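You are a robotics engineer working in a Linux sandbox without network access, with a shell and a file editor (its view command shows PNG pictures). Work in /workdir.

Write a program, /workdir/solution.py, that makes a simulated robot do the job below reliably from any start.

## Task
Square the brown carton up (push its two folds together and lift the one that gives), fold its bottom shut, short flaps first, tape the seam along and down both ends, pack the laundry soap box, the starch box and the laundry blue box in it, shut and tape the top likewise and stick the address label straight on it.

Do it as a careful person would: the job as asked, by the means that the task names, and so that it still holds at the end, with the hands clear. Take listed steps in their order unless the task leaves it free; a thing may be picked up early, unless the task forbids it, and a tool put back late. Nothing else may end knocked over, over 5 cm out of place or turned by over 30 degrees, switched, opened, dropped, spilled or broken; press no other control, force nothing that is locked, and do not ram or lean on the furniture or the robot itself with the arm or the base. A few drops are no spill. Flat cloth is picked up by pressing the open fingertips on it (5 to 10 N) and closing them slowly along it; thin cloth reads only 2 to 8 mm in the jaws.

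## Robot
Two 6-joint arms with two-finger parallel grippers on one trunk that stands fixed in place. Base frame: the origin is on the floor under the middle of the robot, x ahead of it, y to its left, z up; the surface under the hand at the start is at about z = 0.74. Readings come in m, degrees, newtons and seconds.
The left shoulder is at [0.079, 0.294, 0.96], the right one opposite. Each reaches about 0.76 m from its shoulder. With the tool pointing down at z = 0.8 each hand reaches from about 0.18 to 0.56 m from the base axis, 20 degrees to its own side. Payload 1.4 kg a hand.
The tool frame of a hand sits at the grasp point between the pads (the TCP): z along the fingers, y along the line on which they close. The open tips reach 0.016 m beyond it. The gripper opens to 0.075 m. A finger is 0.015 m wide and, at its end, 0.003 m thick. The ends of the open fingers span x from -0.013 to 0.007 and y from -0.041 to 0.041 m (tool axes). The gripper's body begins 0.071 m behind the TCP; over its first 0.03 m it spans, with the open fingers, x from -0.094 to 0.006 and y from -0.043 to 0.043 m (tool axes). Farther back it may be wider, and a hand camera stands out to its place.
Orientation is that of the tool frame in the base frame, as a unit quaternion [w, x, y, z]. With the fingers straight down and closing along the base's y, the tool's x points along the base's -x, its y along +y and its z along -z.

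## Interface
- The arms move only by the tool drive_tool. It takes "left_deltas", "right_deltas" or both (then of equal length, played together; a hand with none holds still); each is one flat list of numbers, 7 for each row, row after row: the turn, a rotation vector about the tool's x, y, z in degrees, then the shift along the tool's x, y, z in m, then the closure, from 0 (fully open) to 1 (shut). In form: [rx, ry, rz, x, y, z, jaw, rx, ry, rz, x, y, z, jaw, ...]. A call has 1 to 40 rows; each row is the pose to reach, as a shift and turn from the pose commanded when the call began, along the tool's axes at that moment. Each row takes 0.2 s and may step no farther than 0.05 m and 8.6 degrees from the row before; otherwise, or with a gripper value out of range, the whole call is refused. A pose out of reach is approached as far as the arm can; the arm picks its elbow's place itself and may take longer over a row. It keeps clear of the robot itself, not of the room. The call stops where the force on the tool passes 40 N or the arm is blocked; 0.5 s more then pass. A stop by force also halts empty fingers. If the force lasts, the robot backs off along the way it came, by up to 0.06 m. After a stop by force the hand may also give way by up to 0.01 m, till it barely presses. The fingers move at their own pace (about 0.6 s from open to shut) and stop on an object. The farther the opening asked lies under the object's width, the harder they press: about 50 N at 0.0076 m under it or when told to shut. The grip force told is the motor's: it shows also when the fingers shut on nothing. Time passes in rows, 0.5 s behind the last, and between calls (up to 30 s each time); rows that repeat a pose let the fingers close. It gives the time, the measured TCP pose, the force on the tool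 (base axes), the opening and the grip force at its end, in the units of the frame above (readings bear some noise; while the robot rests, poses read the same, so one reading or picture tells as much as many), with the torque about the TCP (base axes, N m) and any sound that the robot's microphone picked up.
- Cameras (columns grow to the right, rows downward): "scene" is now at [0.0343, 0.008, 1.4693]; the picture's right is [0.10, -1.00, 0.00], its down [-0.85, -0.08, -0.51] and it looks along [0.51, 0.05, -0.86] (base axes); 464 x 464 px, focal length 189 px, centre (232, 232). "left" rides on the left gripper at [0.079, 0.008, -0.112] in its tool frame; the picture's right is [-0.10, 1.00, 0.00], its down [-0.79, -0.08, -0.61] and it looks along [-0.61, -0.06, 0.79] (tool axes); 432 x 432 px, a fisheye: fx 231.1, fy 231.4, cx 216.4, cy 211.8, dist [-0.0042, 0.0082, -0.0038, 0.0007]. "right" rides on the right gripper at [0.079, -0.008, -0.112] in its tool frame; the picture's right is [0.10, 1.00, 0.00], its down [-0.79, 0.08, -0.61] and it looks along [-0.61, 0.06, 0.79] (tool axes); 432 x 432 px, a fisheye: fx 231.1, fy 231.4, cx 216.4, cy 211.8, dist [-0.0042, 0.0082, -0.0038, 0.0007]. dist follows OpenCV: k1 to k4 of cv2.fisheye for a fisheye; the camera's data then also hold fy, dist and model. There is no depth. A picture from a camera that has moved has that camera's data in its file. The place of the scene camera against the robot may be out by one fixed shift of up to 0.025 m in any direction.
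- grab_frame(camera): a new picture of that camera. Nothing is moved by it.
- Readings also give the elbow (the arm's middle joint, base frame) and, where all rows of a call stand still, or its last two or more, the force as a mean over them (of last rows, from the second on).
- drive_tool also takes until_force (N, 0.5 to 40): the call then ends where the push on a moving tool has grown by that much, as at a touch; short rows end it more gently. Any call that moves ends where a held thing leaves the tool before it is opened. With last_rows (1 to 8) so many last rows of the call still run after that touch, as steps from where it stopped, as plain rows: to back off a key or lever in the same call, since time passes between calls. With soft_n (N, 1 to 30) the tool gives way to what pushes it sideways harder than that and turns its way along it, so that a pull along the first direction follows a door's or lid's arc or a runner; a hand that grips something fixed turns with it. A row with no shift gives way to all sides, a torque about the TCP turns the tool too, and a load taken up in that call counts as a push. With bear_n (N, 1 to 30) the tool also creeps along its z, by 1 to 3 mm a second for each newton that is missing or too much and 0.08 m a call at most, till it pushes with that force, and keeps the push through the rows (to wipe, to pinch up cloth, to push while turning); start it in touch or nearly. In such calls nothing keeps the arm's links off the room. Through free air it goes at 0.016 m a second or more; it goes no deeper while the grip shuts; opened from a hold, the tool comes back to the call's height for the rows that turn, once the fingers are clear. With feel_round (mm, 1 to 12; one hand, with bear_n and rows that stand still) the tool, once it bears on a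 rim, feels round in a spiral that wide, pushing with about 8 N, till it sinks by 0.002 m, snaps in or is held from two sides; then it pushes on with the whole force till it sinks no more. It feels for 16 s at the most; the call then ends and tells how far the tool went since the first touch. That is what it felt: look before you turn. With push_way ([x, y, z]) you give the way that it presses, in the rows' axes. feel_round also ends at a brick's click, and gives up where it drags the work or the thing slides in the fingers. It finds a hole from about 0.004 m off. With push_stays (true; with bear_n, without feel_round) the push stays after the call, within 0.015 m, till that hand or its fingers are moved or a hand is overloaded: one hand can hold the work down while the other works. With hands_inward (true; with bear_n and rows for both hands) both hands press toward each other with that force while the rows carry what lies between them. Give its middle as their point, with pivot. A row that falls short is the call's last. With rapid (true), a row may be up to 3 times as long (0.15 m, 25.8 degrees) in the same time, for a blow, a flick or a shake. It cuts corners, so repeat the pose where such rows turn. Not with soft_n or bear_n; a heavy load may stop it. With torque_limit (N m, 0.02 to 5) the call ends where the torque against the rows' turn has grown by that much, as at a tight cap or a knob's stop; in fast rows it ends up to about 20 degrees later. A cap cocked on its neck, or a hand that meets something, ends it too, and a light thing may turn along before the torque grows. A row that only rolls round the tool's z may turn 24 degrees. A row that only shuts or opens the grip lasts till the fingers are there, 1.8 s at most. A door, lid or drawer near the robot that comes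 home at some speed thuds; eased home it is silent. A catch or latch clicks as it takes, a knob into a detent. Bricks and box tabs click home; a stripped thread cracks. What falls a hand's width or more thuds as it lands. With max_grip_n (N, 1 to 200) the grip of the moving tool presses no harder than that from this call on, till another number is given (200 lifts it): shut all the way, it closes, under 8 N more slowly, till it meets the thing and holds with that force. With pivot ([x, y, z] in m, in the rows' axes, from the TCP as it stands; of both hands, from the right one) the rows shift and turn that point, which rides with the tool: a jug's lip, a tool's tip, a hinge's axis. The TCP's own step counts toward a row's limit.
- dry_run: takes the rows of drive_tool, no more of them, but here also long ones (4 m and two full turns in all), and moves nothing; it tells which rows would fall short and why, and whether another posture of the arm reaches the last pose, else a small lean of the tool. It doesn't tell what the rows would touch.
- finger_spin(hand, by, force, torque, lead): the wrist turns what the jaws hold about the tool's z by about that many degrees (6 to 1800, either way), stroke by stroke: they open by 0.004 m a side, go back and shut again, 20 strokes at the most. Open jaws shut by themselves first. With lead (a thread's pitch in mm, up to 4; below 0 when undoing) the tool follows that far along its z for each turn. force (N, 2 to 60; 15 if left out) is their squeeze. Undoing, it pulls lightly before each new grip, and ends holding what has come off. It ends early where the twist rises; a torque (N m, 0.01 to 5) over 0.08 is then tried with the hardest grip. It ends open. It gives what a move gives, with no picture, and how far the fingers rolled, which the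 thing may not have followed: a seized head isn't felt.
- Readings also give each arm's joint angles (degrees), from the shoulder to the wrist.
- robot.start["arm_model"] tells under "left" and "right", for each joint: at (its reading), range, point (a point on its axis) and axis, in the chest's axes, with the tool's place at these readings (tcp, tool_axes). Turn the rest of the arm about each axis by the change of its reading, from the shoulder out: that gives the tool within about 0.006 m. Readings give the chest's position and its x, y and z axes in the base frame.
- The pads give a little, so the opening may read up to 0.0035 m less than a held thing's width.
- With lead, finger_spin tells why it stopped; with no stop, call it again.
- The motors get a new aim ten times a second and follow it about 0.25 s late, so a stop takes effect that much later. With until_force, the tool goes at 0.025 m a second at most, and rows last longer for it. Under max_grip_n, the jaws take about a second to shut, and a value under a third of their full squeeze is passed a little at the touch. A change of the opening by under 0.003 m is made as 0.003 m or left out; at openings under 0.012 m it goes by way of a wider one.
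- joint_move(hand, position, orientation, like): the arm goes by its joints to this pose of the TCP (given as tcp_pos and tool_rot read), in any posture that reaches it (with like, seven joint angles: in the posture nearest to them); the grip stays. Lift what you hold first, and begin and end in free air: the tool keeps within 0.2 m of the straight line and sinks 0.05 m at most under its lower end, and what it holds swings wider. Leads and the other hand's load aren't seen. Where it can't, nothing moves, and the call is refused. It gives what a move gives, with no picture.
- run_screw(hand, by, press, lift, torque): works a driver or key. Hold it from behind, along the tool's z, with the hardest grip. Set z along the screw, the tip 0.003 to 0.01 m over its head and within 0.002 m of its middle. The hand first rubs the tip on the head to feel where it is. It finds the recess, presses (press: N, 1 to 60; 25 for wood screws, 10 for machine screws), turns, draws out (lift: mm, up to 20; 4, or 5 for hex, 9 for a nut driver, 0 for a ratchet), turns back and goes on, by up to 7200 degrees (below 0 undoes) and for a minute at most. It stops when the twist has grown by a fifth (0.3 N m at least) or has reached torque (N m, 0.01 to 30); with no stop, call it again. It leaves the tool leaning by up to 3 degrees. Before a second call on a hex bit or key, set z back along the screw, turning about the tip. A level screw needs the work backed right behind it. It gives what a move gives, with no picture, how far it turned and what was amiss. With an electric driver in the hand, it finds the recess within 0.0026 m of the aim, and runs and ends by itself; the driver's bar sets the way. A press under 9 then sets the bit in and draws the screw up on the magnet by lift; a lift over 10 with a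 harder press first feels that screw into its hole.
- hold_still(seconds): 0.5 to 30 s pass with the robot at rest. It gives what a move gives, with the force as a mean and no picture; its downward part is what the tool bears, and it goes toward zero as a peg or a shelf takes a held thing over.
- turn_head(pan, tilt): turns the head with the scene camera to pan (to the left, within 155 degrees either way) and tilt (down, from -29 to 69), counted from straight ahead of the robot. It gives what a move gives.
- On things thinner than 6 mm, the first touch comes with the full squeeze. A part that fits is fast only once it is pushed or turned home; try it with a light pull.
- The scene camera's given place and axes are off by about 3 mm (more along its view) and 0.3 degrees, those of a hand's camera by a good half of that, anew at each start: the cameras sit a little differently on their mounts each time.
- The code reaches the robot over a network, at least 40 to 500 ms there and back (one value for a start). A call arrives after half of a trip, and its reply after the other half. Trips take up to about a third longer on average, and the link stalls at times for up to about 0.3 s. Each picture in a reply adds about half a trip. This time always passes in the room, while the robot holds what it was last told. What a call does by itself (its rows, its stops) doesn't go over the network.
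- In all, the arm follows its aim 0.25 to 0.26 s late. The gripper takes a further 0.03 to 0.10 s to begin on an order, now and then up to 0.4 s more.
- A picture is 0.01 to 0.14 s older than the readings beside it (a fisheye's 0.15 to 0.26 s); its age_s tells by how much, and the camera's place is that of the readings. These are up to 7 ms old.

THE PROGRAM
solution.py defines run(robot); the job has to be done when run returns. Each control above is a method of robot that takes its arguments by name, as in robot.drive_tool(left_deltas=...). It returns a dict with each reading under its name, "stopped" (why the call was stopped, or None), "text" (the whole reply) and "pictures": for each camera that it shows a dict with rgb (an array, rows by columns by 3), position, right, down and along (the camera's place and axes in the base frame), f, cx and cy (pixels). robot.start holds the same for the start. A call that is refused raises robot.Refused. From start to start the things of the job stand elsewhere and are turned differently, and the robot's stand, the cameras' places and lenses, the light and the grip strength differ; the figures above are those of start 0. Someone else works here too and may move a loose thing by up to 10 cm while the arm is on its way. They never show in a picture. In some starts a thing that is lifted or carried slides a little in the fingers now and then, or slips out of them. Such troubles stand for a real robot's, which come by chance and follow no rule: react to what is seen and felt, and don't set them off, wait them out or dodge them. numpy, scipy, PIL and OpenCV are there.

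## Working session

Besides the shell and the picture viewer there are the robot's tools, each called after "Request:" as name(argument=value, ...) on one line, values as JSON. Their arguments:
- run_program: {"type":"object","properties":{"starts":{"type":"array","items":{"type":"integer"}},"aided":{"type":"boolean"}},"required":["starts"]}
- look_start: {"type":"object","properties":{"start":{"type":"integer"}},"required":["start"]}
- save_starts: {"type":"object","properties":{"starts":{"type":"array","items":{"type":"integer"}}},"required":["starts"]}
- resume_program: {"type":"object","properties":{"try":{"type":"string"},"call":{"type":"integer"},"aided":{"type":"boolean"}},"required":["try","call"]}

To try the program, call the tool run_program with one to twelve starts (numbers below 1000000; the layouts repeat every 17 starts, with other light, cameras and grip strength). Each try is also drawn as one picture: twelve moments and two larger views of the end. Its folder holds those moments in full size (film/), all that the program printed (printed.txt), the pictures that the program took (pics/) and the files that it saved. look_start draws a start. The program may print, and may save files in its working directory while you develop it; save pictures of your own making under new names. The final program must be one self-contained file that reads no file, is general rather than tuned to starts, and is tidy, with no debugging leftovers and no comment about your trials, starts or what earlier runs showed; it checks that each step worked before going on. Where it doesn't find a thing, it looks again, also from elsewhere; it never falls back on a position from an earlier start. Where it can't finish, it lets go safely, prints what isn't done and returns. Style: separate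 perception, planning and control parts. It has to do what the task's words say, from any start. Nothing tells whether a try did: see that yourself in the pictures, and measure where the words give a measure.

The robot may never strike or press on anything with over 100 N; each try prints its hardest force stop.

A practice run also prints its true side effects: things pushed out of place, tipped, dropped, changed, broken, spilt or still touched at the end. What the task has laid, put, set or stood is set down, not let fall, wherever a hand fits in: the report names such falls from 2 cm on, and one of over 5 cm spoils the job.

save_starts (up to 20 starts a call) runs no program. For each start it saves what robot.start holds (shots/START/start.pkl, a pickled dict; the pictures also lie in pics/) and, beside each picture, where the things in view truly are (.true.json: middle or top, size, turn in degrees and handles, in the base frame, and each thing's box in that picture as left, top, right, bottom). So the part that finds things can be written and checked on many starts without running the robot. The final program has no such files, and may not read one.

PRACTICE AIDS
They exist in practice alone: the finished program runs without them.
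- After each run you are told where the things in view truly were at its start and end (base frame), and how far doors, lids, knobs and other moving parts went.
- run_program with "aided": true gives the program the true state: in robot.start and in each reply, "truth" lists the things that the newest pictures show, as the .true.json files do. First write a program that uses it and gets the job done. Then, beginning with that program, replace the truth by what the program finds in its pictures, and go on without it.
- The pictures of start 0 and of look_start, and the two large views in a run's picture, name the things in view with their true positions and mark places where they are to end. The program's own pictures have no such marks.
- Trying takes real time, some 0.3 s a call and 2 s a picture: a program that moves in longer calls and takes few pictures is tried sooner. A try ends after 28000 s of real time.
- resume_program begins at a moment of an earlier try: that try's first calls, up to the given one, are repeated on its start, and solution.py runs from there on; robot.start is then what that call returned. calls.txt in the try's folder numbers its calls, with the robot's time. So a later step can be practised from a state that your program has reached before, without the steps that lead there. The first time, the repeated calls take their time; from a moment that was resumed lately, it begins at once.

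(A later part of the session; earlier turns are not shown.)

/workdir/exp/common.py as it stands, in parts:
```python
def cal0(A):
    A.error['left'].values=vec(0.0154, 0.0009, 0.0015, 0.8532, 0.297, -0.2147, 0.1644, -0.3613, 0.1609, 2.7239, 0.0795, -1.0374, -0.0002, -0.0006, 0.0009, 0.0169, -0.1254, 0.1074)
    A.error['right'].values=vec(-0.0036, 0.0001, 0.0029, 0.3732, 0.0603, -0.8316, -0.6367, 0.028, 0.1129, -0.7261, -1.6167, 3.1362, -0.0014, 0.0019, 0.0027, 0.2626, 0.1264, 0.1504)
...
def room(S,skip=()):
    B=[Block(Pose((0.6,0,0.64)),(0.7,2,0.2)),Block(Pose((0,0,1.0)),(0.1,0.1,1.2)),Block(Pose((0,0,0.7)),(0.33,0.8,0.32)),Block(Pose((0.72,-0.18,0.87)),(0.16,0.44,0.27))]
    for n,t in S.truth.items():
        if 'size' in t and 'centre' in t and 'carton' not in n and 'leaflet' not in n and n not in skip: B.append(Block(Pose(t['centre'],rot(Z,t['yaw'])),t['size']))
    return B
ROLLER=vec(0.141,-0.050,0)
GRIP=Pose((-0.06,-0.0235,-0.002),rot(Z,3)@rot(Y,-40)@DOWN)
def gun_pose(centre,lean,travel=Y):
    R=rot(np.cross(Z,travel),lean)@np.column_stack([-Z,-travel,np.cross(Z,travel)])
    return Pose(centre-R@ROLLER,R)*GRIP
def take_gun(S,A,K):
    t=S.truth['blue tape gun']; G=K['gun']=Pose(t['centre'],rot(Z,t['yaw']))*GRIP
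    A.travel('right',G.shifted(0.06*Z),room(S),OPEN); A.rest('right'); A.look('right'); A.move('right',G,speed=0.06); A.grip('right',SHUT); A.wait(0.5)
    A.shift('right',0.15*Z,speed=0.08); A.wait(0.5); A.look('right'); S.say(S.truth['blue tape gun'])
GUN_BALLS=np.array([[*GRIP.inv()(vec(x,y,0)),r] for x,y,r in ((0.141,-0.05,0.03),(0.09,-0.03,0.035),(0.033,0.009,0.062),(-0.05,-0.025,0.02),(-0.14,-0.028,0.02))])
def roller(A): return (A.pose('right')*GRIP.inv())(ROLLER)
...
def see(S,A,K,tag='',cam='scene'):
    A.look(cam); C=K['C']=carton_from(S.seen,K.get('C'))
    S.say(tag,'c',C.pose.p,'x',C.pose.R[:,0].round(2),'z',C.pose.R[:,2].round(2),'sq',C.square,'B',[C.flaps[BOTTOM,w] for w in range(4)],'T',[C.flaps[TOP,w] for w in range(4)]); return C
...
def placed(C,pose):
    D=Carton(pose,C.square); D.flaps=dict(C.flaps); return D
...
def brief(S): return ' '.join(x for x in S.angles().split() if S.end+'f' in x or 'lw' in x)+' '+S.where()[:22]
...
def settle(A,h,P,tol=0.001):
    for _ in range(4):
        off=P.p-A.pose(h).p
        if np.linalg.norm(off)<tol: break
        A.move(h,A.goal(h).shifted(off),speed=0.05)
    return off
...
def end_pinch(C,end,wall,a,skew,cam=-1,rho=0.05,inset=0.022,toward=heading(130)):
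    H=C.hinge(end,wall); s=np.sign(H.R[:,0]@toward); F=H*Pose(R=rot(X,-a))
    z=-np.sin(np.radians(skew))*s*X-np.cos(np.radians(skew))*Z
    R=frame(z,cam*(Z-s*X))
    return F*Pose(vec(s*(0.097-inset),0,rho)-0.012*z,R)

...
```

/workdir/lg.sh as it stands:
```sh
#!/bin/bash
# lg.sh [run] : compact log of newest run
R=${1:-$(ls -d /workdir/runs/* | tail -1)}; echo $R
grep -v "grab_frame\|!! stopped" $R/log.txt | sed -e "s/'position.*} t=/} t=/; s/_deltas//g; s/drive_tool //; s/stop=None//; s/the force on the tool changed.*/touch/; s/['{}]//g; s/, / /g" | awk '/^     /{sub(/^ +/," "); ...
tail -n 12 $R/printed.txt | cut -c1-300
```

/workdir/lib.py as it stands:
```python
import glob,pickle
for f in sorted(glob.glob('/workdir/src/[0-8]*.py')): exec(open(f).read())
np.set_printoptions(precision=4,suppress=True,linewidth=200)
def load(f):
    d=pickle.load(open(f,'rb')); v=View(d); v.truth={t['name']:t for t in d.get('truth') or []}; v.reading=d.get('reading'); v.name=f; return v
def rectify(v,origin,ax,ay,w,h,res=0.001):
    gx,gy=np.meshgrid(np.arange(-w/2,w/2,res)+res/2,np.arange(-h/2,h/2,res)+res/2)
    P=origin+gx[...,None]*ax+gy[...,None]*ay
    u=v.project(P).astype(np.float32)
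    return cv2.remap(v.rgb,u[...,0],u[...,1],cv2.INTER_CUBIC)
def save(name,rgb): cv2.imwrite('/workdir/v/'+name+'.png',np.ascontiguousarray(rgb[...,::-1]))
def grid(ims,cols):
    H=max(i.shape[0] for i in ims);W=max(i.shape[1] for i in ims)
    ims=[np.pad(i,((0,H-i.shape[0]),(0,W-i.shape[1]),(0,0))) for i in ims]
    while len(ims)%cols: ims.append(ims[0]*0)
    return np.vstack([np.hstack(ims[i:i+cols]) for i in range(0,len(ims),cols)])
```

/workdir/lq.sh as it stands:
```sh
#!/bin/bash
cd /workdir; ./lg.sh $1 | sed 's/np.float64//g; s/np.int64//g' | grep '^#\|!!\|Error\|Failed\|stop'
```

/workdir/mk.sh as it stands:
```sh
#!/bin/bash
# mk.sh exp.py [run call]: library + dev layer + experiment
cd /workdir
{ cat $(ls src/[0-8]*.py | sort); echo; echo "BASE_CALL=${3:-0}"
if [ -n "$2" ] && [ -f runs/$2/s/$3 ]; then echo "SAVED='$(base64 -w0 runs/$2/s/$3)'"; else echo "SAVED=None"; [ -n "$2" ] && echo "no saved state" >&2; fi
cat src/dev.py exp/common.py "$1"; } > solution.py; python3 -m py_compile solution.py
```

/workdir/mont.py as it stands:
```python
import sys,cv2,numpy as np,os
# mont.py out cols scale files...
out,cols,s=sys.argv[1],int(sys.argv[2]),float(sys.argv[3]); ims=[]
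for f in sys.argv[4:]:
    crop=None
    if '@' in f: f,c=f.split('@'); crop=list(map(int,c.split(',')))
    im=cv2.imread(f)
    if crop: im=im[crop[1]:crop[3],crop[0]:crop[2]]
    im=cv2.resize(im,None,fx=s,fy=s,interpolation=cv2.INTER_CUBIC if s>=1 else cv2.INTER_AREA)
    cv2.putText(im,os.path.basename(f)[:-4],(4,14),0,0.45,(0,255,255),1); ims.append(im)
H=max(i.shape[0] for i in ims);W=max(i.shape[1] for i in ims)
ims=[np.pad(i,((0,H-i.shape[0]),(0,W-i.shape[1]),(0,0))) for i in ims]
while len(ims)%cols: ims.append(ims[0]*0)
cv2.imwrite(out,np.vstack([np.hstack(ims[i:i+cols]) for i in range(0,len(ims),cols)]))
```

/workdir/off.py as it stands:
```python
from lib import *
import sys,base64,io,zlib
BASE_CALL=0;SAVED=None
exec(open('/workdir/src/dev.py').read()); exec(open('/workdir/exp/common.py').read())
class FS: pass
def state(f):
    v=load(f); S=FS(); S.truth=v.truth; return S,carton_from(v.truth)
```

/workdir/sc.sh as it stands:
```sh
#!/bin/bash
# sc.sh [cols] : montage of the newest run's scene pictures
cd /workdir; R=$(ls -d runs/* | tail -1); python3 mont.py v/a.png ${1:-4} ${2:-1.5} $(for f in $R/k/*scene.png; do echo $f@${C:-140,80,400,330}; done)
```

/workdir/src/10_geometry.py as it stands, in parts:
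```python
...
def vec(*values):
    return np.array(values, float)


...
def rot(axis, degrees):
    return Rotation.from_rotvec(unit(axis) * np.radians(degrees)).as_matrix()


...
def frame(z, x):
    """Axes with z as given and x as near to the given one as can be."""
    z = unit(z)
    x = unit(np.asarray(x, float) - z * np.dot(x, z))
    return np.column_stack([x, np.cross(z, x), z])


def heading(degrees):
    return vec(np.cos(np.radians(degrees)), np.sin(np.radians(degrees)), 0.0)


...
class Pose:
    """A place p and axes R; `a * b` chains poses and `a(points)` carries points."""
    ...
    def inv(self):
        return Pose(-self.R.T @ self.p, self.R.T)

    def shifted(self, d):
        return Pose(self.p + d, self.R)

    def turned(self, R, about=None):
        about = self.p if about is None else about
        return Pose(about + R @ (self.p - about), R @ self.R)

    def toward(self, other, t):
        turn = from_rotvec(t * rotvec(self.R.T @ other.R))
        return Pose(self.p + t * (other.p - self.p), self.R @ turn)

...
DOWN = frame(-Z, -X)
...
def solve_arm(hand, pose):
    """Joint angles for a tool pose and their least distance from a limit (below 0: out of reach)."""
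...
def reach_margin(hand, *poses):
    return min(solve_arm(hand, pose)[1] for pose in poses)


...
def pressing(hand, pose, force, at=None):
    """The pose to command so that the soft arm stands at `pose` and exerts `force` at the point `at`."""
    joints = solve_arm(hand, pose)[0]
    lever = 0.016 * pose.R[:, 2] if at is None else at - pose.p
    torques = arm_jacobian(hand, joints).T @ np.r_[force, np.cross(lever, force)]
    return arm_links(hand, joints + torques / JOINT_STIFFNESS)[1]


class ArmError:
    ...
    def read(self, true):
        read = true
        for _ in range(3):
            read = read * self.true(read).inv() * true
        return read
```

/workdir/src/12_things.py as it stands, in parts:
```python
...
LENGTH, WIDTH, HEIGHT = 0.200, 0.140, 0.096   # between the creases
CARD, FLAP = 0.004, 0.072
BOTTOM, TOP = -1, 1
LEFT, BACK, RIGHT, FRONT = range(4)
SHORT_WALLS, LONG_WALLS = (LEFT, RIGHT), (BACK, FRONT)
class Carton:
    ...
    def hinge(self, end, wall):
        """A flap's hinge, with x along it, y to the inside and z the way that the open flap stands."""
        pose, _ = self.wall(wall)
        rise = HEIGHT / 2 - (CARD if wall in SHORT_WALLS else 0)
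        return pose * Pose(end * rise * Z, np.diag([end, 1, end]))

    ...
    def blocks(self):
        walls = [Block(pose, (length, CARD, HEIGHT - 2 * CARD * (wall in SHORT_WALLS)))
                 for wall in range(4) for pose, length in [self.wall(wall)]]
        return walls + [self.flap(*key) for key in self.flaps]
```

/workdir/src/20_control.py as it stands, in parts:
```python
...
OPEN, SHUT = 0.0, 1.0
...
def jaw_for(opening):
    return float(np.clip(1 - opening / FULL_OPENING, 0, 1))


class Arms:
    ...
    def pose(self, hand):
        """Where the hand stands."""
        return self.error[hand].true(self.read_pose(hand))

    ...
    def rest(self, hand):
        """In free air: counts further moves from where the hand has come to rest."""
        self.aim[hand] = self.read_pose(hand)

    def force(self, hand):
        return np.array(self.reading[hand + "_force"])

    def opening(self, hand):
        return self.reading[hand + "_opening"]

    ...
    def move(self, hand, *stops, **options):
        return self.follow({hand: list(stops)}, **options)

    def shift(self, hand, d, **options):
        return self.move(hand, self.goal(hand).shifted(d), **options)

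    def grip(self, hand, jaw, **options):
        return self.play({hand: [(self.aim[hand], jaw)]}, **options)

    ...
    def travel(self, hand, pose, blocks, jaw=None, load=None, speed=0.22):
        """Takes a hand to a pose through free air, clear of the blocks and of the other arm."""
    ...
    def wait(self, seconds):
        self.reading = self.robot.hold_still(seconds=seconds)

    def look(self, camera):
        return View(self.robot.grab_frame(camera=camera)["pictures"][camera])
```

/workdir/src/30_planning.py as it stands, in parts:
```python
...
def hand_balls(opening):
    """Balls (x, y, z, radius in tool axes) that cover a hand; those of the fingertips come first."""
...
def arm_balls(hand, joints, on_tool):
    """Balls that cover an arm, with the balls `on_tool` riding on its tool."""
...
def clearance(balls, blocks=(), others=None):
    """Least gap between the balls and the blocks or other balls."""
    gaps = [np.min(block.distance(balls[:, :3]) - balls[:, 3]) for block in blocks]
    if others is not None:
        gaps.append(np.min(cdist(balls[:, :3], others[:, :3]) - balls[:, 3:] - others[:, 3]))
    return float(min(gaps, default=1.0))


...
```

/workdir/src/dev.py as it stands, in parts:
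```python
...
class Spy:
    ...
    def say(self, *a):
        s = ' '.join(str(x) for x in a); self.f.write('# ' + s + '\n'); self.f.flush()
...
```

View /workdir/v/a.png

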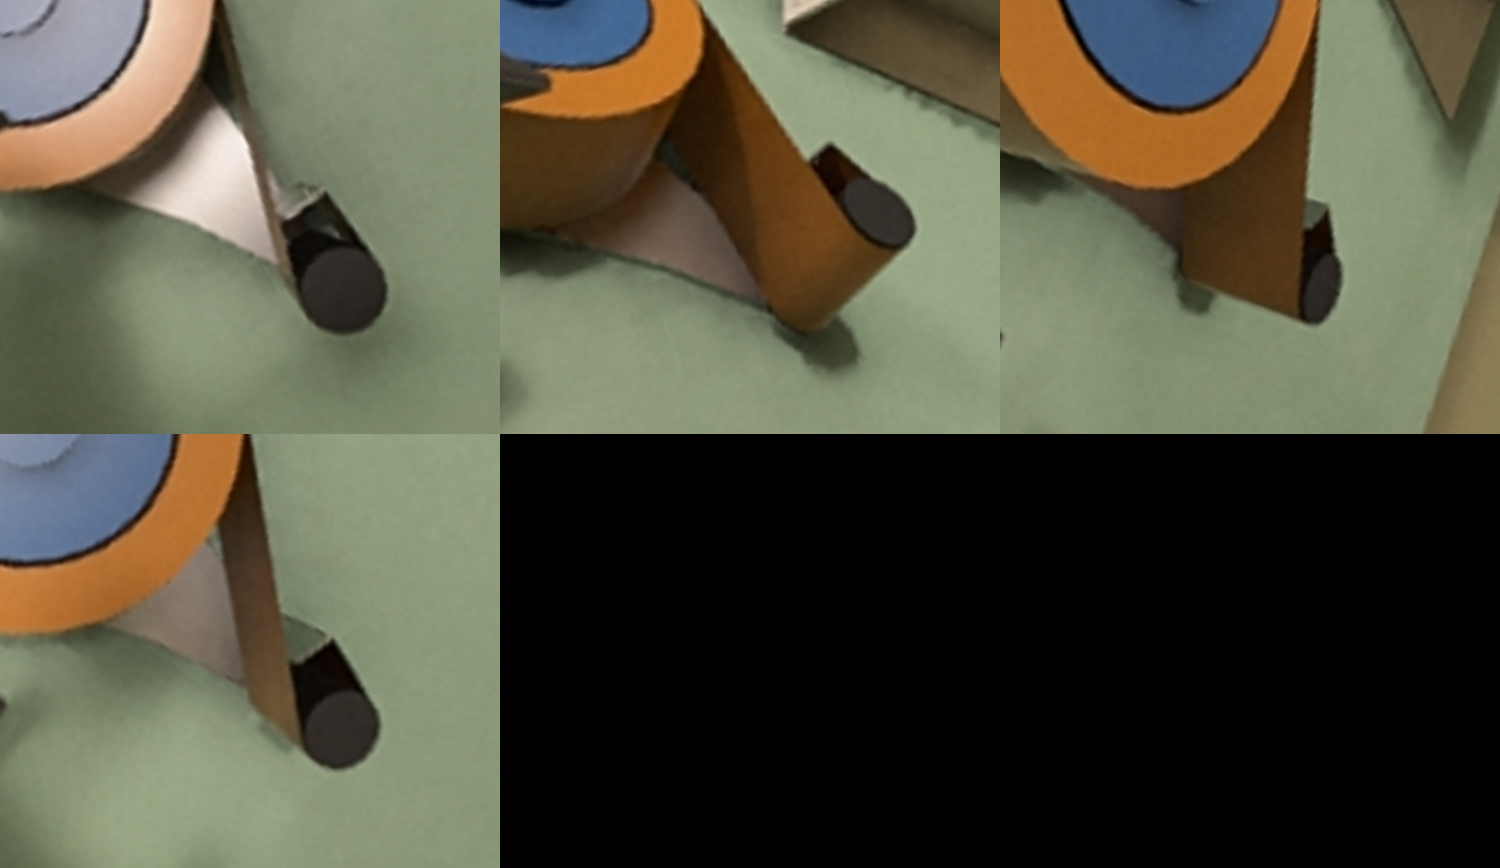

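```bash
cd /workdir; python3 - <<'E'
import re
s=open('exp/common.py').read()
s=re.sub(r'\ndef fold_by_end\(.*?(?=\n(?:def |[A-Z_]+ ?=))','',s,flags=re.S,count=1)
s+='''
def fold_by_end(S,A,K,end,wall,last=82,down=4,goal=None):
    C=K['C']; a0=C.flaps[end,wall]; h='left'; EP=lambda D,a,k: end_pinch(D,end,wall,a,k,rho=0.056,inset=0.024)
    m,skew=max((min(reach_margin(h,EP(C,a0,k)*Pose(-0.05*Z),*[EP(C,a,k) for a in (a0,45,last)],*([EP(goal,42,k),EP(goal,42,k)*Pose(-0.04*Z)] if goal else [])),20)-abs(k-75)/5,k) for k in (60,68,75,83,90)); S.say('end pinch',m,skew)
    E=EP(C,a0,skew)
    A.travel(h,E*Pose(-0.05*Z),room(S)+C.blocks(),jaw_for(0.04)); A.rest(h)
    A.move(h,E,speed=0.05); settle(A,h,E); A.grip(h,SHUT)
    G=A.goal(h); H=C.hinge(end,wall); F=lambda a: G.turned(rot(H.R[:,0],a0-a),H.p)
    P=lambda a: pressing(h,F(a),-(0.5+down*a/70)*Z,H.p+0.07*H.R[:,0]*np.sign(H.R[:,0]@(G.p-H.p)))
    for angs in ((a0+10,max(a0+15,45),60),(75,),(last,)):
        A.move(h,*[P(a) for a in angs],spin=25); S.say(angs[-1],brief(S),A.force(h))
    A.wait(2)
    A.move(h,P(60),F(42),spin=25); S.say('back',brief(S))
    if goal:
        A.move(h,*[C.pose.toward(goal.pose,t)*C.pose.inv()*F(42) for t in np.linspace(0,1,6)[1:]],speed=0.08,spin=25); S.say('moved',brief(S))
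    A.grip(h,jaw_for(0.02)); A.move(h,A.goal(h)*Pose(-0.04*Z),speed=0.08); return see(S,A,K)
def seam(C,end):
    """frame on the shut lid: x from the near end to the far end, z up"""
    x=C.pose.R[:,0]*np.sign(C.pose.R[:,0]@heading(-30))
    return Pose(C.pose(end*(HEIGHT/2+CARD/2)*Z),frame(Z,x))
def pincer(C,end,a,along,fore,rho=0.058,up=0):
    F=seam(C,end); R=frame(np.tan(np.radians(fore))*F.R[:,0]-Z,-F.R[:,0]); t=np.radians(a)
    at=F(vec(along,0,rho*np.cos(t)+0.002*np.sin(t)-0.002+up))
    return Pose(at-R@vec(0.002 if fore>10 else -0.003,0,0.016),R),at,min(2*(0.072-rho*np.sin(t)+0.002*np.cos(t)),0.075)
def hold_seam(S,A,K,end,along=-0.055):
    C=K['C']; h='left'; a0=np.mean([C.flaps[end,w] for w in LONG_WALLS])
    m,fore=max((min(reach_margin(h,pincer(C,end,a0,along,f,up=0.03)[0],pincer(C,end,90,along,f)[0]),15)-abs(f-15)/5,f) for f in range(0,60,5)); S.say('hold',m,fore)
    Q=pincer(C,end,a0,along,fore,up=0.025)[0]
    A.travel(h,Q,room(S)+C.blocks(),OPEN); settle(A,h,Q); A.look(h); off=A.goal(h).p-Q.p
    def P(a):
        Q,at,o=pincer(C,end,a,along,fore); return pressing(h,Q,-24*Z*np.clip((a-a0)/(90-a0),0,1),at).shifted(off),jaw_for(o)
    for angs in ((a0,50),(60,75),(90,)):
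        A.move(h,*[P(a) for a in angs],speed=0.04); S.say(angs[-1],brief(S),A.force(h),A.opening(h))
    return see(S,A,K)
'''
open('exp/common.py','w').write(s)
E
cat > exp/e35.py <<'E'
def main(S,A,K):
    cal0(A); S.end='b'; C=see(S,A,K)
    C=fold_by_end(S,A,K,BOTTOM,FRONT)
    goal=placed(C,C.pose.turned(rot(Z,40)).shifted(vec(0.0,0.04,0)))
    C=fold_by_end(S,A,K,BOTTOM,BACK,goal=goal)
    hold_seam(S,A,K,BOTTOM)
E
./mk.sh exp/e35.py 043_start0 136
```

```text
(no output)
```

Request:
resume_program(try="043_start0", call=136, aided=true)

```text
start 0: the program ran to its end; ended at 261 s after 35 calls; force stops 0; side effects: order carton back bottom is still touched; order carton front bottom is still touched; picture: runs/045_start0/film.png
truly, at the start (base frame, m): brown carton middle [0.445, -0.088, 0.742], turned -88.0 degrees; laundry soap box middle [0.358, 0.17, 0.755], turned -145.0 degrees; brown carton inside top [0.403, -0.09, 0.813], turned -88.0 degrees; starch box middle [0.535, 0.088, 0.758], turned -168.0 degrees; laundry blue box middle [0.346, 0.267, 0.757], turned 44.0 degrees; address label middle [0.499, 0.217, 0.815], turned -71.0 degrees; brown carton left bottom flap middle [0.364, -0.061, 0.748], turned to 0.0 degrees (shut 90.0, open 0.0); label feeder middle [0.523, 0.225, 0.777], turned -71.0 degrees; brown carton front bottom flap middle [0.361, -0.092, 0.742], turned to 0.0 degrees (shut 90.0, open 0.0); brown carton left wall middle [0.444, -0.058, 0.748], turned to 2.0 degrees (shut 90.0, open 0.0); brown carton back bottom flap middle [0.366, -0.231, 0.751], turned to 0.0 degrees (shut 90.0, open 0.0); brown carton back wall middle [0.45, -0.228, 0.751], turned to 178.0 degrees (shut 90.0, open 0.0);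 brown carton left top flap middle [0.524, -0.055, 0.748], turned to 0.0 degrees (shut 90.0, open 0.0); brown carton front top flap middle [0.529, -0.085, 0.742], turned to 0.0 degrees (shut 90.0, open 0.0); brown carton back top flap middle [0.534, -0.225, 0.751], turned to 0.0 degrees (shut 90.0, open 0.0)
truly, at the end (base frame, m): brown carton middle [0.485, -0.087, 0.859], turned 169.0 degrees; laundry soap box middle [0.358, 0.17, 0.755], turned -145.0 degrees; brown carton inside top [0.472, -0.157, 0.901], turned 169.0 degrees; starch box middle [0.535, 0.088, 0.758], turned -168.0 degrees; laundry blue box middle [0.346, 0.267, 0.757], turned 44.0 degrees; address label middle [0.499, 0.217, 0.815], turned -71.0 degrees; brown carton right bottom flap middle [0.403, -0.146, 0.903], turned to 90.0 degrees (shut 90.0, open 0.0); brown carton right wall middle [0.369, -0.138, 0.859], turned to 87.3 degrees (shut 90.0, open 0.0); brown carton back bottom flap middle [0.459, -0.192, 0.907], turned to 90.3 degrees (shut 90.0, open 0.0); brown carton front bottom flap middle [0.479, -0.122, 0.907], turned to 90.4 degrees (shut 90.0, open 0.0); brown carton back wall middle [0.452, -0.227, 0.859], turned to 92.7 degrees (shut 90.0, open 0.0); brown carton left bottom flap middle [0.534, -0.167, 0.903], turned to 90.0 degrees (shut 90.0, open 0.0); brown carton right top flap middle [0.369, -0.138, 0.779], turned to 0.2 degrees (shut 90.0, open 0.0); brown carton back top flap middle [0.452, -0.226, 0.775], turned to 0.9 degrees (shut 90.0, open 0.0); brown carton front top flap middle [0.485, -0.087, 0.775], turned to 0.9 degrees (shut 90.0, open 0.0); brown carton left wall middle [0.569, -0.176, 0.859], turned to 87.3 degrees (shut 90.0, open 0.0)
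truly, parts that move: brown carton left bottom flap turns from 90 (shut) to 0 (open) degrees: 0 at the start, 0 to 90 on the way, 90 at the end; brown carton front bottom flap turns from 90 (shut) to 0 (open) degrees: 0 at the start, 0 to 90.4 on the way, 90.4 at the end; brown carton left wall turns from 90 (shut) to 0 (open) degrees: 2 at the start, 2 to 87.3 on the way, 87.3 at the end; brown carton back bottom flap turns from 90 (shut) to 0 (open) degrees: 0 at the start, 0 to 90.3 on the way, 90.3 at the end; brown carton back wall turns from 90 (shut) to 0 (open) degrees: 178 at the start, 89.1 to 178 on the way, 92.7 at the end; brown carton left top flap turns from 90 (shut) to 0 (open) degrees: 0 at the start, 0 to 0 on the way, 0 at the end; brown carton front top flap turns from 90 (shut) to 0 (open) degrees: 0 at the start, 0 to 1.5 on the way, 0.9 at the end; brown carton back top flap turns from 90 (shut) to 0 (open) degrees: 0 at the start, 0 to 3.1 on the way, 0.9 at the end
```

```bash
cd /workdir; ./lq.sh
```

```text
#  c [ 0.4629 -0.1936  0.859 ] x [ 0.64 -0.77  0.  ] z [ 0. -0. -1.] sq 88.6 B [86.3 33.0 86.5 30.9] T [0.0 1.0 0.2 1.4]
# end pinch 18.6 68
# 60 bbf=33 fbf=51 lbf=87 rbf=86 [0.519 -0.165 0.875] [-4.6  3.9 14.3]
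# 75 bbf=33 fbf=68 lbf=88 rbf=88 [0.518 -0.166 0.871] [ 0.4 -0.3  0.9]
# 82 bbf=33 fbf=81 lbf=89 rbf=89 [0.516 -0.161 0.863] [-0.4  0.2  7.3]
# back bbf=33 fbf=43 lbf=86 rbf=86 [0.519 -0.151 0.859]
#  c [ 0.4644 -0.1978  0.859 ] x [ 0.64 -0.76  0.  ] z [ 0.  0. -1.] sq 90.2 B [85.8 32.9 86.3 43.1] T [0.0 0.9 0.2 1.5]
# end pinch 18.6 68
# 60 bbf=53 fbf=43 lbf=87 rbf=87 [0.53 -0.151 0.863]  [-3.9  4.5 13.5]
# 75 bbf=73 fbf=43 lbf=88 rbf=89 [0.531 -0.154 0.863] [-0.9  0.2  6.7]
# 82 bbf=80 fbf=43 lbf=89 rbf=89 [0.531 -0.154 0.863] [-1.   0.6  7. ]
# back bbf=43 fbf=43 lbf=88 rbf=88 [0.527 -0.155 0.859]
# moved bbf=42 fbf=43 lbf=88 rbf=88 [0.485 -0.088 0.859]
#  c [ 0.4685 -0.1571  0.859 ] x [ 0.98 -0.18  0.  ] z [ 0.  0. -1.] sq 87.3 B [88.4 42.1 88.4 43.3] T [0.0 1.0 0.2 1.5]
# hold 8.0 50
# 50 bbf=56 fbf=56 lbf=89 lw=87 rbf=89 [0.485 -0.087 0.859] [-0.5  2.7  1.1] 0.057
# 75 bbf=90 fbf=90 lbf=90 lw=87 rbf=90 [0.485 -0.087 0.859] [ 0.6 -1.2 15.3] 0.0325
# 90 bbf=90 fbf=90 lbf=90 lw=87 rbf=90 [0.485 -0.087 0.859] [ 0.4 -0.9 26.5] 0.0294
#  c [ 0.4687 -0.1569  0.859 ] x [ 0.98 -0.19 -0.  ] z [-0.  0. -1.] sq 87.3 B [90.0 90.3 90.0 90.4] T [0.0 0.9 0.2 0.9]
```

```bash
cd /workdir; cat > t18.py <<'E'
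from off import *
S,C=state(sorted(glob.glob('runs/045_start0/k/*scene.pkl'))[-1]); end=BOTTOM
def GP(centre,lean,travel,G):
    R=rot(np.cross(Z,travel),lean)@np.column_stack([-Z,-travel,np.cross(Z,travel)]); return Pose(centre-R@ROLLER,R)*G
def stations(F): return [(F(vec(0.116,0,-0.045)),5),(F(vec(0.11,0,0.012)),10),(F(vec(0.03,0,0.012)),20),(F(vec(-0.1,0,0.012)),35),(F(vec(-0.116,0,0)),60),(F(vec(-0.116,0,-0.05)),65)]
for dz in (0,-0.069):
 for place,head in (((0.4687,-0.157),-11),((0.4687,-0.157),10),((0.4687,-0.157),-30),((0.42,-0.1),-11),((0.42,-0.1),-50),((0.42,-0.1),-90)):
  D=placed(C,C.pose.turned(rot(Z,head+11))); D.pose.p[:2]=place; D.pose.p[2]+=dz; F=seam(D,end); s=''
  for beta in (0,20,40,55):
    G=Pose((-0.05,-0.0235,-0.002),rot(Z,3)@rot(Y,-beta)@DOWN)
    P=[GP(c,L,-F.R[:,0],G) for c,L in stations(F)]; sol=[solve_arm('right',p) for p in P]
    s+=f" b{beta}:"+','.join(str(int(x[1])) for x in sol)+'/'+str(int(1000*min(clearance(arm_balls('right',x[0],hand_balls(0.02)),room(S)[:4]) for x in sol)))
  print(dz,place,head,s)
E
python3 t18.py
```

```text
0 (0.4687, -0.157) -11  b0:-54,-49,-39,-24,-1,-35/6 b20:13,13,10,5,1,-14/16 b40:-1,0,14,5,5,-8/29 b55:-20,-19,12,0,-9,-10/5
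0 (0.4687, -0.157) 10  b0:-111,-100,-82,-45,-28,-14/-2 b20:-82,-77,-13,-10,-12,1/-23 b40:-74,-69,6,15,9,14/38 b55:-76,-72,10,23,20,10/61
0 (0.4687, -0.157) -30  b0:-54,-49,-39,-24,1,-25/35 b20:-16,-14,-16,-17,0,-4/14 b40:-3,-4,-9,-21,-14,-9/6 b55:-1,-2,-9,-31,-41,-42/-27
0 (0.42, -0.1) -11  b0:-54,-49,-39,-24,-5,-52/38 b20:-1,-1,-4,-9,0,-15/34 b40:7,7,2,-11,-9,-6/-15 b55:7,7,1,-19,-37,-41/-53
0 (0.42, -0.1) -50  b0:-54,-49,-39,-24,1,0/25 b20:-38,-36,-35,-34,-11,-5/-5 b40:-30,-30,-38,-56,-57,-57/-30 b55:-28,-30,-43,-49,-24,-17/-38
0 (0.42, -0.1) -90  b0:-54,-49,-39,-24,1,6/40 b20:-61,-59,-61,-52,-59,-61/30 b40:-53,-51,-36,-20,-106,-111/38 b55:-48,-45,-26,-75,-156,-159/41
-0.069 (0.4687, -0.157) -11  b0:-54,-49,-39,-24,-38,-68/-29 b20:13,13,10,5,-13,-102/-27 b40:17,16,14,5,-6,-106/-149 b55:12,15,12,0,-9,-17/-1
-0.069 (0.4687, -0.157) 10  b0:-109,-92,-68,-32,-14,-2/-4 b20:-64,-52,1,5,6,17/-43 b40:-49,-37,22,28,15,12/-17 b55:-46,-35,27,38,10,-1/4
-0.069 (0.4687, -0.157) -30  b0:-54,-49,-39,-24,-30,-56/-29 b20:-16,-14,-16,-17,-4,-44/-3 b40:-3,-4,-9,-21,-14,-9/-10 b55:-1,-2,-9,-31,-41,-42/-27
-0.069 (0.42, -0.1) -11  b0:-54,-49,-39,-24,-55,-81/-29 b20:-1,-1,-4,-9,-15,-102/-69 b40:7,7,2,-11,-9,-38/-63 b55:7,7,1,-19,-37,-41/-53
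-0.069 (0.42, -0.1) -50  b0:-54,-49,-39,-24,-4,-17/-29 b20:-38,-36,-35,-34,-11,-5/-17 b40:-30,-30,-38,-56,-57,-57/-33 b55:-28,-30,-43,-49,-24,-17/-40
-0.069 (0.42, -0.1) -90  b0:-54,-49,-39,-24,1,6/13 b20:-61,-59,-61,-52,-59,-61/31 b40:-53,-51,-36,-14,-93,-106/24 b55:-48,-45,-26,-44,-142,-154/28
```

```bash
cd /workdir; ./lg.sh runs/043_start0 | tail -22 | cut -c1-200 | head -9; python3 - <<'E'
s=open('exp/common.py').read()
s=s.replace("GRIP=Pose((-0.06,-0.0235,-0.002),rot(Z,3)@rot(Y,-40)@DOWN)","GRIP=Pose((-0.05,-0.0235,-0.002),rot(Z,3)@rot(Y,-30)@DOWN)")
s=s.replace("A.travel('right',G.shifted(0.06*Z),room(S),OPEN)","A.travel('right',G.shifted(0.06*Z),room(S)+K['C'].blocks(),OPEN,speed=0.25)")
s+='''
def gun_true(S,A):
    t=S.truth['blue tape gun']; G=A.pose('right')*GRIP.inv(); return (vec(*t['centre'])-G.p).round(3)
'''
open('exp/common.py','w').write(s)
E
cat > exp/e36.py <<'E'
def main(S,A,K):
    cal0(A); S.end='b'; C=see(S,A,K); h='right'
    S.truth.setdefault('blue tape gun',dict(centre=[0.489,-0.453,0.769],yaw=5,size=[0.307,0.125,0.058]))
    take_gun(S,A,K); F=seam(C,BOTTOM); t=-F.R[:,0]
    Q=lambda x,z,L: gun_pose(F(vec(x,0,z)),L,t)
    P=lambda x,z,L,fx,fz: pressing(h,Q(x,z,L),F.R@vec(fx,0,fz),F(vec(x,0,z)))
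    S.say([int(reach_margin(h,Q(*s))) for s in ((0.135,0.04,10),(0.135,-0.04,6),(0.11,0.012,10),(0.03,0.012,20))])
    A.travel(h,Q(0.135,0.04,12),room(S,['blue tape gun'])+C.blocks(),load=GUN_BALLS); A.move(h,Q(0.135,-0.04,6),speed=0.06); settle(A,h,Q(0.135,-0.04,6))
    off=K['off']=A.goal(h).p-Q(0.135,-0.04,6).p
    def rep(tag): A.look('scene'); S.say(tag,F.inv()(roller(A)).round(3),'gun err',gun_true(S,A),A.force(h),brief(S))
    rep('before')
    for s in ((0.116,-0.04,6,-4,0),(0.116,-0.012,6,-4,0),(0.113,0.008,8,-3,-3),(0.10,0.012,10,0,-10),(0.07,0.012,15,0,-12),(0.04,0.012,20,0,-12)):
        A.move(h,P(*s).shifted(off),speed=0.03); rep(s)
    A.look('left')
E
tail -1 runs/045_start0/calls.txt; ./mk.sh exp/e36.py 045_start0 171
```

```text
135 left: 4 t=201.0  L p=[0.3458 -0.1183 0.9682] F=[1.5 -2.7 -0.4] o=0.0196
#  c [ 0.4629 -0.1936  0.859 ] x [ 0.64 -0.77  0.  ] z [ 0. -0. -1.] sq 88.6 B [86.3 33.0 86.5 30.9] T [0.0 1.0 0.2 1.4]
137 left: 13 t=204.9  L p=[0.2454 0.3018 0.9956] F=[-1.0 0.0 -1.4] o=0.0745
138 right: 6 t=207.0  R p=[0.4343 -0.4789 0.8249] F=[1.4 0.4 0.9] o=0.0749
140 right: 5 t=209.1  R p=[0.434 -0.4807 0.7654] F=[0.1 1.0 1.2] o=0.0749
141 right: 1 t=210.5  R p=[0.4336 -0.4817 0.7642] F=[-2.4 1.6 0.0] o=0.022
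142 hold_still seconds: 0.5 t=211.7  L p=[0.2455 0.3018 0.9959] F=[-0.2 -0.3 0.3] o=0.0745 R p=[0.4336 -0.4817 0.7642] F=[-1.6 1.5 1.1] o=0.022
143 right: 10 t=214.4  R p=[0.4236 -0.4785 0.9057] F=[1.1 1.2 -5.3] o=0.0217
144 hold_still seconds: 0.5 t=215.7  L p=[0.2455 0.3018 0.996] F=[0.6 -0.3 -1.0] o=0.0745 R p=[0.4234 -0.479 0.9057] F=[0.7 -0.4 -4.8] o=0.0217
171 261.2 s grab_frame
```

Request:
resume_program(try="045_start0", call=171, aided=true)

```text
start 0: the program crashed; ended at 273 s after 9 calls; force stops 0; side effects: order carton back bottom is still touched; order carton front bottom is still touched; order gun is still touched; picture: runs/046_start0/film.png
truly, at the start (base frame, m): brown carton middle [0.445, -0.088, 0.742], turned -88.0 degrees; laundry soap box middle [0.358, 0.17, 0.755], turned -145.0 degrees; brown carton inside top [0.403, -0.09, 0.813], turned -88.0 degrees; starch box middle [0.535, 0.088, 0.758], turned -168.0 degrees; laundry blue box middle [0.346, 0.267, 0.757], turned 44.0 degrees; address label middle [0.499, 0.217, 0.815], turned -71.0 degrees; brown carton left bottom flap middle [0.364, -0.061, 0.748], turned to 0.0 degrees (shut 90.0, open 0.0); label feeder middle [0.523, 0.225, 0.777], turned -71.0 degrees; brown carton front bottom flap middle [0.361, -0.092, 0.742], turned to 0.0 degrees (shut 90.0, open 0.0); brown carton left wall middle [0.444, -0.058, 0.748], turned to 2.0 degrees (shut 90.0, open 0.0); brown carton back bottom flap middle [0.366, -0.231, 0.751], turned to 0.0 degrees (shut 90.0, open 0.0); brown carton back wall middle [0.45, -0.228, 0.751], turned to 178.0 degrees (shut 90.0, open 0.0); brown carton left top flap middle [0.524, -0.055, 0.748], turned to 0.0 degrees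 (shut 90.0, open 0.0); brown carton front top flap middle [0.529, -0.085, 0.742], turned to 0.0 degrees (shut 90.0, open 0.0); brown carton back top flap middle [0.534, -0.225, 0.751], turned to 0.0 degrees (shut 90.0, open 0.0)
truly, at the end (base frame, m): brown carton middle [0.485, -0.087, 0.859], turned 169.0 degrees; laundry soap box middle [0.358, 0.17, 0.755], turned -145.0 degrees; brown carton inside top [0.472, -0.157, 0.901], turned 169.0 degrees; starch box middle [0.535, 0.088, 0.758], turned -168.0 degrees; address label middle [0.499, 0.217, 0.815], turned -71.0 degrees; brown carton right bottom flap middle [0.403, -0.146, 0.903], turned to 90.0 degrees (shut 90.0, open 0.0); brown carton right wall middle [0.369, -0.138, 0.859], turned to 87.2 degrees (shut 90.0, open 0.0); brown carton back bottom flap middle [0.459, -0.192, 0.907], turned to 90.3 degrees (shut 90.0, open 0.0); blue tape gun middle [0.478, -0.455, 0.907], turned 8.0 degrees; brown carton front bottom flap middle [0.479, -0.122, 0.907], turned to 90.4 degrees (shut 90.0, open 0.0); brown carton back wall middle [0.452, -0.227, 0.859], turned to 92.8 degrees (shut 90.0, open 0.0); brown carton left bottom flap middle [0.534, -0.167, 0.903], turned to 90.0 degrees (shut 90.0, open 0.0); brown carton right top flap middle [0.369, -0.138, 0.779], turned to 0.2 degrees (shut 90.0, open 0.0); brown carton back top flap middle [0.452, -0.226, 0.775], turned to 0.9 degrees (shut 90.0, open 0.0); brown carton left top flap middle [0.569, -0.176, 0.779], turned to 0.0 degrees (shut 90.0, open 0.0); leaflet middle [0.745, -0.131, 0.873], turned -93.0 degrees
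truly, parts that move: brown carton left bottom flap turns from 90 (shut) to 0 (open) degrees: 0 at the start, 0 to 90 on the way, 90 at the end; brown carton front bottom flap turns from 90 (shut) to 0 (open) degrees: 0 at the start, 0 to 90.4 on the way, 90.4 at the end; brown carton left wall turns from 90 (shut) to 0 (open) degrees: 2 at the start, 2 to 2 on the way, 2 at the end; brown carton back bottom flap turns from 90 (shut) to 0 (open) degrees: 0 at the start, 0 to 90.3 on the way, 90.3 at the end; brown carton back wall turns from 90 (shut) to 0 (open) degrees: 178 at the start, 89.1 to 178 on the way, 92.8 at the end; brown carton left top flap turns from 90 (shut) to 0 (open) degrees: 0 at the start, 0 to 0 on the way, 0 at the end; brown carton front top flap turns from 90 (shut) to 0 (open) degrees: 0 at the start, 0 to 1.5 on the way, 0.9 at the end; brown carton back top flap turns from 90 (shut) to 0 (open) degrees: 0 at the start, 0 to 3.1 on the way, 0.9 at the end
Traceback (most recent call last):
  File "solution.py", line 579, in run
    try: main(S, A, S.keep)
         ~~~~^^^^^^^^^^^^^^
  File "solution.py", line 902, in main
    A.travel(h,Q(0.135,0.04,12),room(S,['blue tape gun'])+C.blocks(),load=GUN_BALLS); A.move(h,Q(0.135,-0.04,6),speed=0.06); settle(A,h,Q(0.135,-0.04,6))
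    ~~~~~~~~^^^^^^^^^^^^^^^^^^^^^^^^^^^^^^^^^^^^^^^^^^^^^^^^^^^^^^^^^^^^^^^^^^^^^^^^
  File "solution.py", line 421, in travel
    raise StepFailed(f"the {hand} hand finds no clear way")
<run_path>.StepFailed: the right hand finds no clear way
```

```bash
cd /workdir; ./lq.sh; ls $(ls -d runs/* | tail -1)/film
```

```text
#  c [ 0.4688 -0.1569  0.859 ] x [ 0.98 -0.19  0.  ] z [ 0.  0. -1.] sq 87.3 B [90.0 90.3 90.0 90.4] T [0.0 0.9 0.2 0.9]
# name: blue tape gun centre: [0.478 -0.455 0.907] size: [0.307 0.125 0.058] yaw: 8.0 tilt: 3 foot_top_z: [0.87 0.944] handles: [[0.387 -0.484 0.911]]
# [-22 -3 13 13]
    raise StepFailed(f"the {hand} hand finds no clear way")
<run_path>.StepFailed: the right hand finds no clear way
00_201s.png
01_213s.png
02_213s.png
03_227s.png
04_240s.png
05_240s.png
06_252s.png
07_252s.png
08_261s.png
09_262s.png
10_262s.png
11_273s.png
```

```bash
cd /workdir; cat > t19.py <<'E'
from off import *
S,C=state(sorted(glob.glob('runs/045_start0/k/*scene.pkl'))[-1]); end=BOTTOM; F=seam(C,end)
for x,z,L in ((0.135,0.04,10),(0.135,-0.04,6),(0.125,-0.04,10),(0.128,-0.04,12),(0.116,-0.04,10),(0.11,0.012,10),(0.03,0.012,20),(-0.1,0.012,35),(-0.116,0,60),(-0.116,-0.05,65)):
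    j,m=solve_arm('right',gun_pose(F(vec(x,0,z)),L,-F.R[:,0])); print(x,z,L,j.round(),round(m))
E
python3 t19.py; cat runs/046_start0/calls.txt | tail -2
```

```text
0.135 0.04 10 [ -5.  57.  14.  87.  32. 101.] -23
0.135 -0.04 6 [ -5.  64.  16.  81.  31. 101.] -4
0.125 -0.04 10 [ -4.  45.  53.  60.  32. 101.] 17
0.128 -0.04 12 [ -4.  42.  58.  55.  32. 101.] 17
0.116 -0.04 10 [ -4.  42.  58.  57.  32. 102.] 16
0.11 0.012 10 [ -4.  43.  44.  70.  32. 102.] 14
0.03 0.012 20 [ -2.   8.  98.  39.  34. 104.] 14
-0.1 0.012 35 [  7. -39. 141.  22.  43. 111.] 7
-0.116 0 60 [ 27. -76. 170.  10.  66. 108.] 5
-0.116 -0.05 65 [ 33. -93. 186.   9.  72. 106.] -11
179 272.4 s hold_still
180 272.6 s grab_frame
```

```bash
cd /workdir; cat > exp/e36.py <<'E'
def main(S,A,K):
    cal0(A); S.end='b'; C=K['C']; h='right'
    F=seam(C,BOTTOM); t=-F.R[:,0]
    Q=lambda x,z,L: gun_pose(F(vec(x,0,z)),L,t)
    P=lambda x,z,L,fx,fz: pressing(h,Q(x,z,L),F.R@vec(fx,0,fz+5),F(vec(x,0,z)))
    A.travel(h,Q(0.13,-0.04,12).shifted(-0.13*F.R[:,1]),room(S,['blue tape gun'])+C.blocks(),load=GUN_BALLS); settle(A,h,Q(0.13,-0.04,12).shifted(-0.13*F.R[:,1]))
    A.shift(h,0.13*F.R[:,1],speed=0.06); settle(A,h,Q(0.13,-0.04,12))
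    off=K['off']=A.goal(h).p-P(0.13,-0.04,12,0,0).p
    def rep(tag): A.look('scene'); S.say(tag,F.inv()(roller(A)).round(3),'gun err',gun_true(S,A),A.force(h),brief(S))
    rep(off)
    for s in ((0.116,-0.04,10,-4,0),(0.116,-0.012,10,-4,0),(0.113,0.008,10,-3,-3),(0.10,0.012,12,0,-10),(0.07,0.012,15,0,-12),(0.04,0.012,20,0,-12)):
        A.move(h,P(*s).shifted(off),speed=0.03); rep(s)
    A.look('left')
E
./mk.sh exp/e36.py 046_start0 180
```

```text
(no output)
```

Request:
resume_program(try="046_start0", call=180, aided=true)

```text
start 0: the program crashed; ended at 273 s after 0 calls; force stops 0; side effects: order carton back bottom is still touched; order carton front bottom is still touched; order gun is still touched; picture: runs/047_start0/film.png
truly, at the start (base frame, m): brown carton middle [0.445, -0.088, 0.742], turned -88.0 degrees; laundry soap box middle [0.358, 0.17, 0.755], turned -145.0 degrees; brown carton inside top [0.403, -0.09, 0.813], turned -88.0 degrees; starch box middle [0.535, 0.088, 0.758], turned -168.0 degrees; laundry blue box middle [0.346, 0.267, 0.757], turned 44.0 degrees; address label middle [0.499, 0.217, 0.815], turned -71.0 degrees; brown carton left bottom flap middle [0.364, -0.061, 0.748], turned to 0.0 degrees (shut 90.0, open 0.0); label feeder middle [0.523, 0.225, 0.777], turned -71.0 degrees; brown carton front bottom flap middle [0.361, -0.092, 0.742], turned to 0.0 degrees (shut 90.0, open 0.0); brown carton left wall middle [0.444, -0.058, 0.748], turned to 2.0 degrees (shut 90.0, open 0.0); brown carton back bottom flap middle [0.366, -0.231, 0.751], turned to 0.0 degrees (shut 90.0, open 0.0); brown carton back wall middle [0.45, -0.228, 0.751], turned to 178.0 degrees (shut 90.0, open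 0.0); brown carton left top flap middle [0.524, -0.055, 0.748], turned to 0.0 degrees (shut 90.0, open 0.0); brown carton front top flap middle [0.529, -0.085, 0.742], turned to 0.0 degrees (shut 90.0, open 0.0); brown carton back top flap middle [0.534, -0.225, 0.751], turned to 0.0 degrees (shut 90.0, open 0.0)
truly, at the end (base frame, m): brown carton middle [0.485, -0.087, 0.859], turned 169.0 degrees; laundry soap box middle [0.358, 0.17, 0.755], turned -145.0 degrees; brown carton inside top [0.472, -0.157, 0.901], turned 169.0 degrees; starch box middle [0.535, 0.088, 0.758], turned -168.0 degrees; address label middle [0.499, 0.217, 0.815], turned -71.0 degrees; brown carton right bottom flap middle [0.403, -0.146, 0.903], turned to 90.0 degrees (shut 90.0, open 0.0); brown carton right wall middle [0.369, -0.138, 0.859], turned to 87.2 degrees (shut 90.0, open 0.0); brown carton back bottom flap middle [0.459, -0.192, 0.907], turned to 90.3 degrees (shut 90.0, open 0.0); blue tape gun middle [0.478, -0.455, 0.907], turned 8.0 degrees; brown carton front bottom flap middle [0.479, -0.122, 0.907], turned to 90.4 degrees (shut 90.0, open 0.0); brown carton back wall middle [0.452, -0.227, 0.859], turned to 92.8 degrees (shut 90.0, open 0.0); brown carton right top flap middle [0.369, -0.138, 0.779], turned to 0.2 degrees (shut 90.0, open 0.0); brown carton back top flap middle [0.452, -0.226, 0.775], turned to 0.9 degrees (shut 90.0, open 0.0); brown carton front top flap middle [0.485, -0.087, 0.775], turned to 0.9 degrees (shut 90.0, open 0.0); brown carton left top flap middle [0.569, -0.176, 0.779], turned to 0.0 degrees (shut 90.0, open 0.0); leaflet middle [0.745, -0.131, 0.873], turned -93.0 degrees
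truly, parts that move: brown carton left bottom flap turns from 90 (shut) to 0 (open) degrees: 0 at the start, 0 to 0 on the way, 0 at the end; brown carton front bottom flap turns from 90 (shut) to 0 (open) degrees: 0 at the start, 0 to 90.4 on the way, 90.4 at the end; brown carton left wall turns from 90 (shut) to 0 (open) degrees: 2 at the start, 2 to 2 on the way, 2 at the end; brown carton back bottom flap turns from 90 (shut) to 0 (open) degrees: 0 at the start, 0 to 90.3 on the way, 90.3 at the end; brown carton back wall turns from 90 (shut) to 0 (open) degrees: 178 at the start, 92.7 to 178 on the way, 92.8 at the end; brown carton left top flap turns from 90 (shut) to 0 (open) degrees: 0 at the start, 0 to 0 on the way, 0 at the end; brown carton front top flap turns from 90 (shut) to 0 (open) degrees: 0 at the start, 0 to 0.9 on the way, 0.9 at the end; brown carton back top flap turns from 90 (shut) to 0 (open) degrees: 0 at the start, 0 to 0.9 on the way, 0.9 at the end
Traceback (most recent call last):
  File "solution.py", line 579, in run
    try: main(S, A, S.keep)
         ~~~~^^^^^^^^^^^^^^
  File "solution.py", line 900, in main
    A.travel(h,Q(0.13,-0.04,12).shifted(-0.13*F.R[:,1]),room(S,['blue tape gun'])+C.blocks(),load=GUN_BALLS); settle(A,h,Q(0.13,-0.04,12).shifted(-0.13*F.R[:,1]))
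    ~~~~~~~~^^^^^^^^^^^^^^^^^^^^^^^^^^^^^^^^^^^^^^^^^^^^^^^^^^^^^^^^^^^^^^^^^^^^^^^^^^^^^^^^^^^^^^^^^^^^^^^^
  File "solution.py", line 421, in travel
    raise StepFailed(f"the {hand} hand finds no clear way")
<run_path>.StepFailed: the right hand finds no clear way
```

```bash
cd /workdir; ./lq.sh; R=$(ls -d runs/* | tail -1); ls $R/film;  C=200,110,340,270 ./sc.sh 4 2.6
```

```text
    raise StepFailed(f"the {hand} hand finds no clear way")
<run_path>.StepFailed: the right hand finds no clear way
00_261s.png
01_261s.png
02_261s.png
03_261s.png
04_261s.png
05_261s.png
06_273s.png
07_273s.png
08_273s.png
09_273s.png
10_273s.png
11_273s.png[ WARN:0@0.012] global loadsave.cpp:275 findDecoder imread_('runs/047_start0/k/*scene.png'): can't open/read file: check file path/integrity
Traceback (most recent call last):
  File "/workdir/mont.py", line 8, in <module>
    if crop: im=im[crop[1]:crop[3],crop[0]:crop[2]]
                ~~^^^^^^^^^^^^^^^^^^^^^^^^^^^^^^^^^
TypeError: 'NoneType' object is not subscriptable
```

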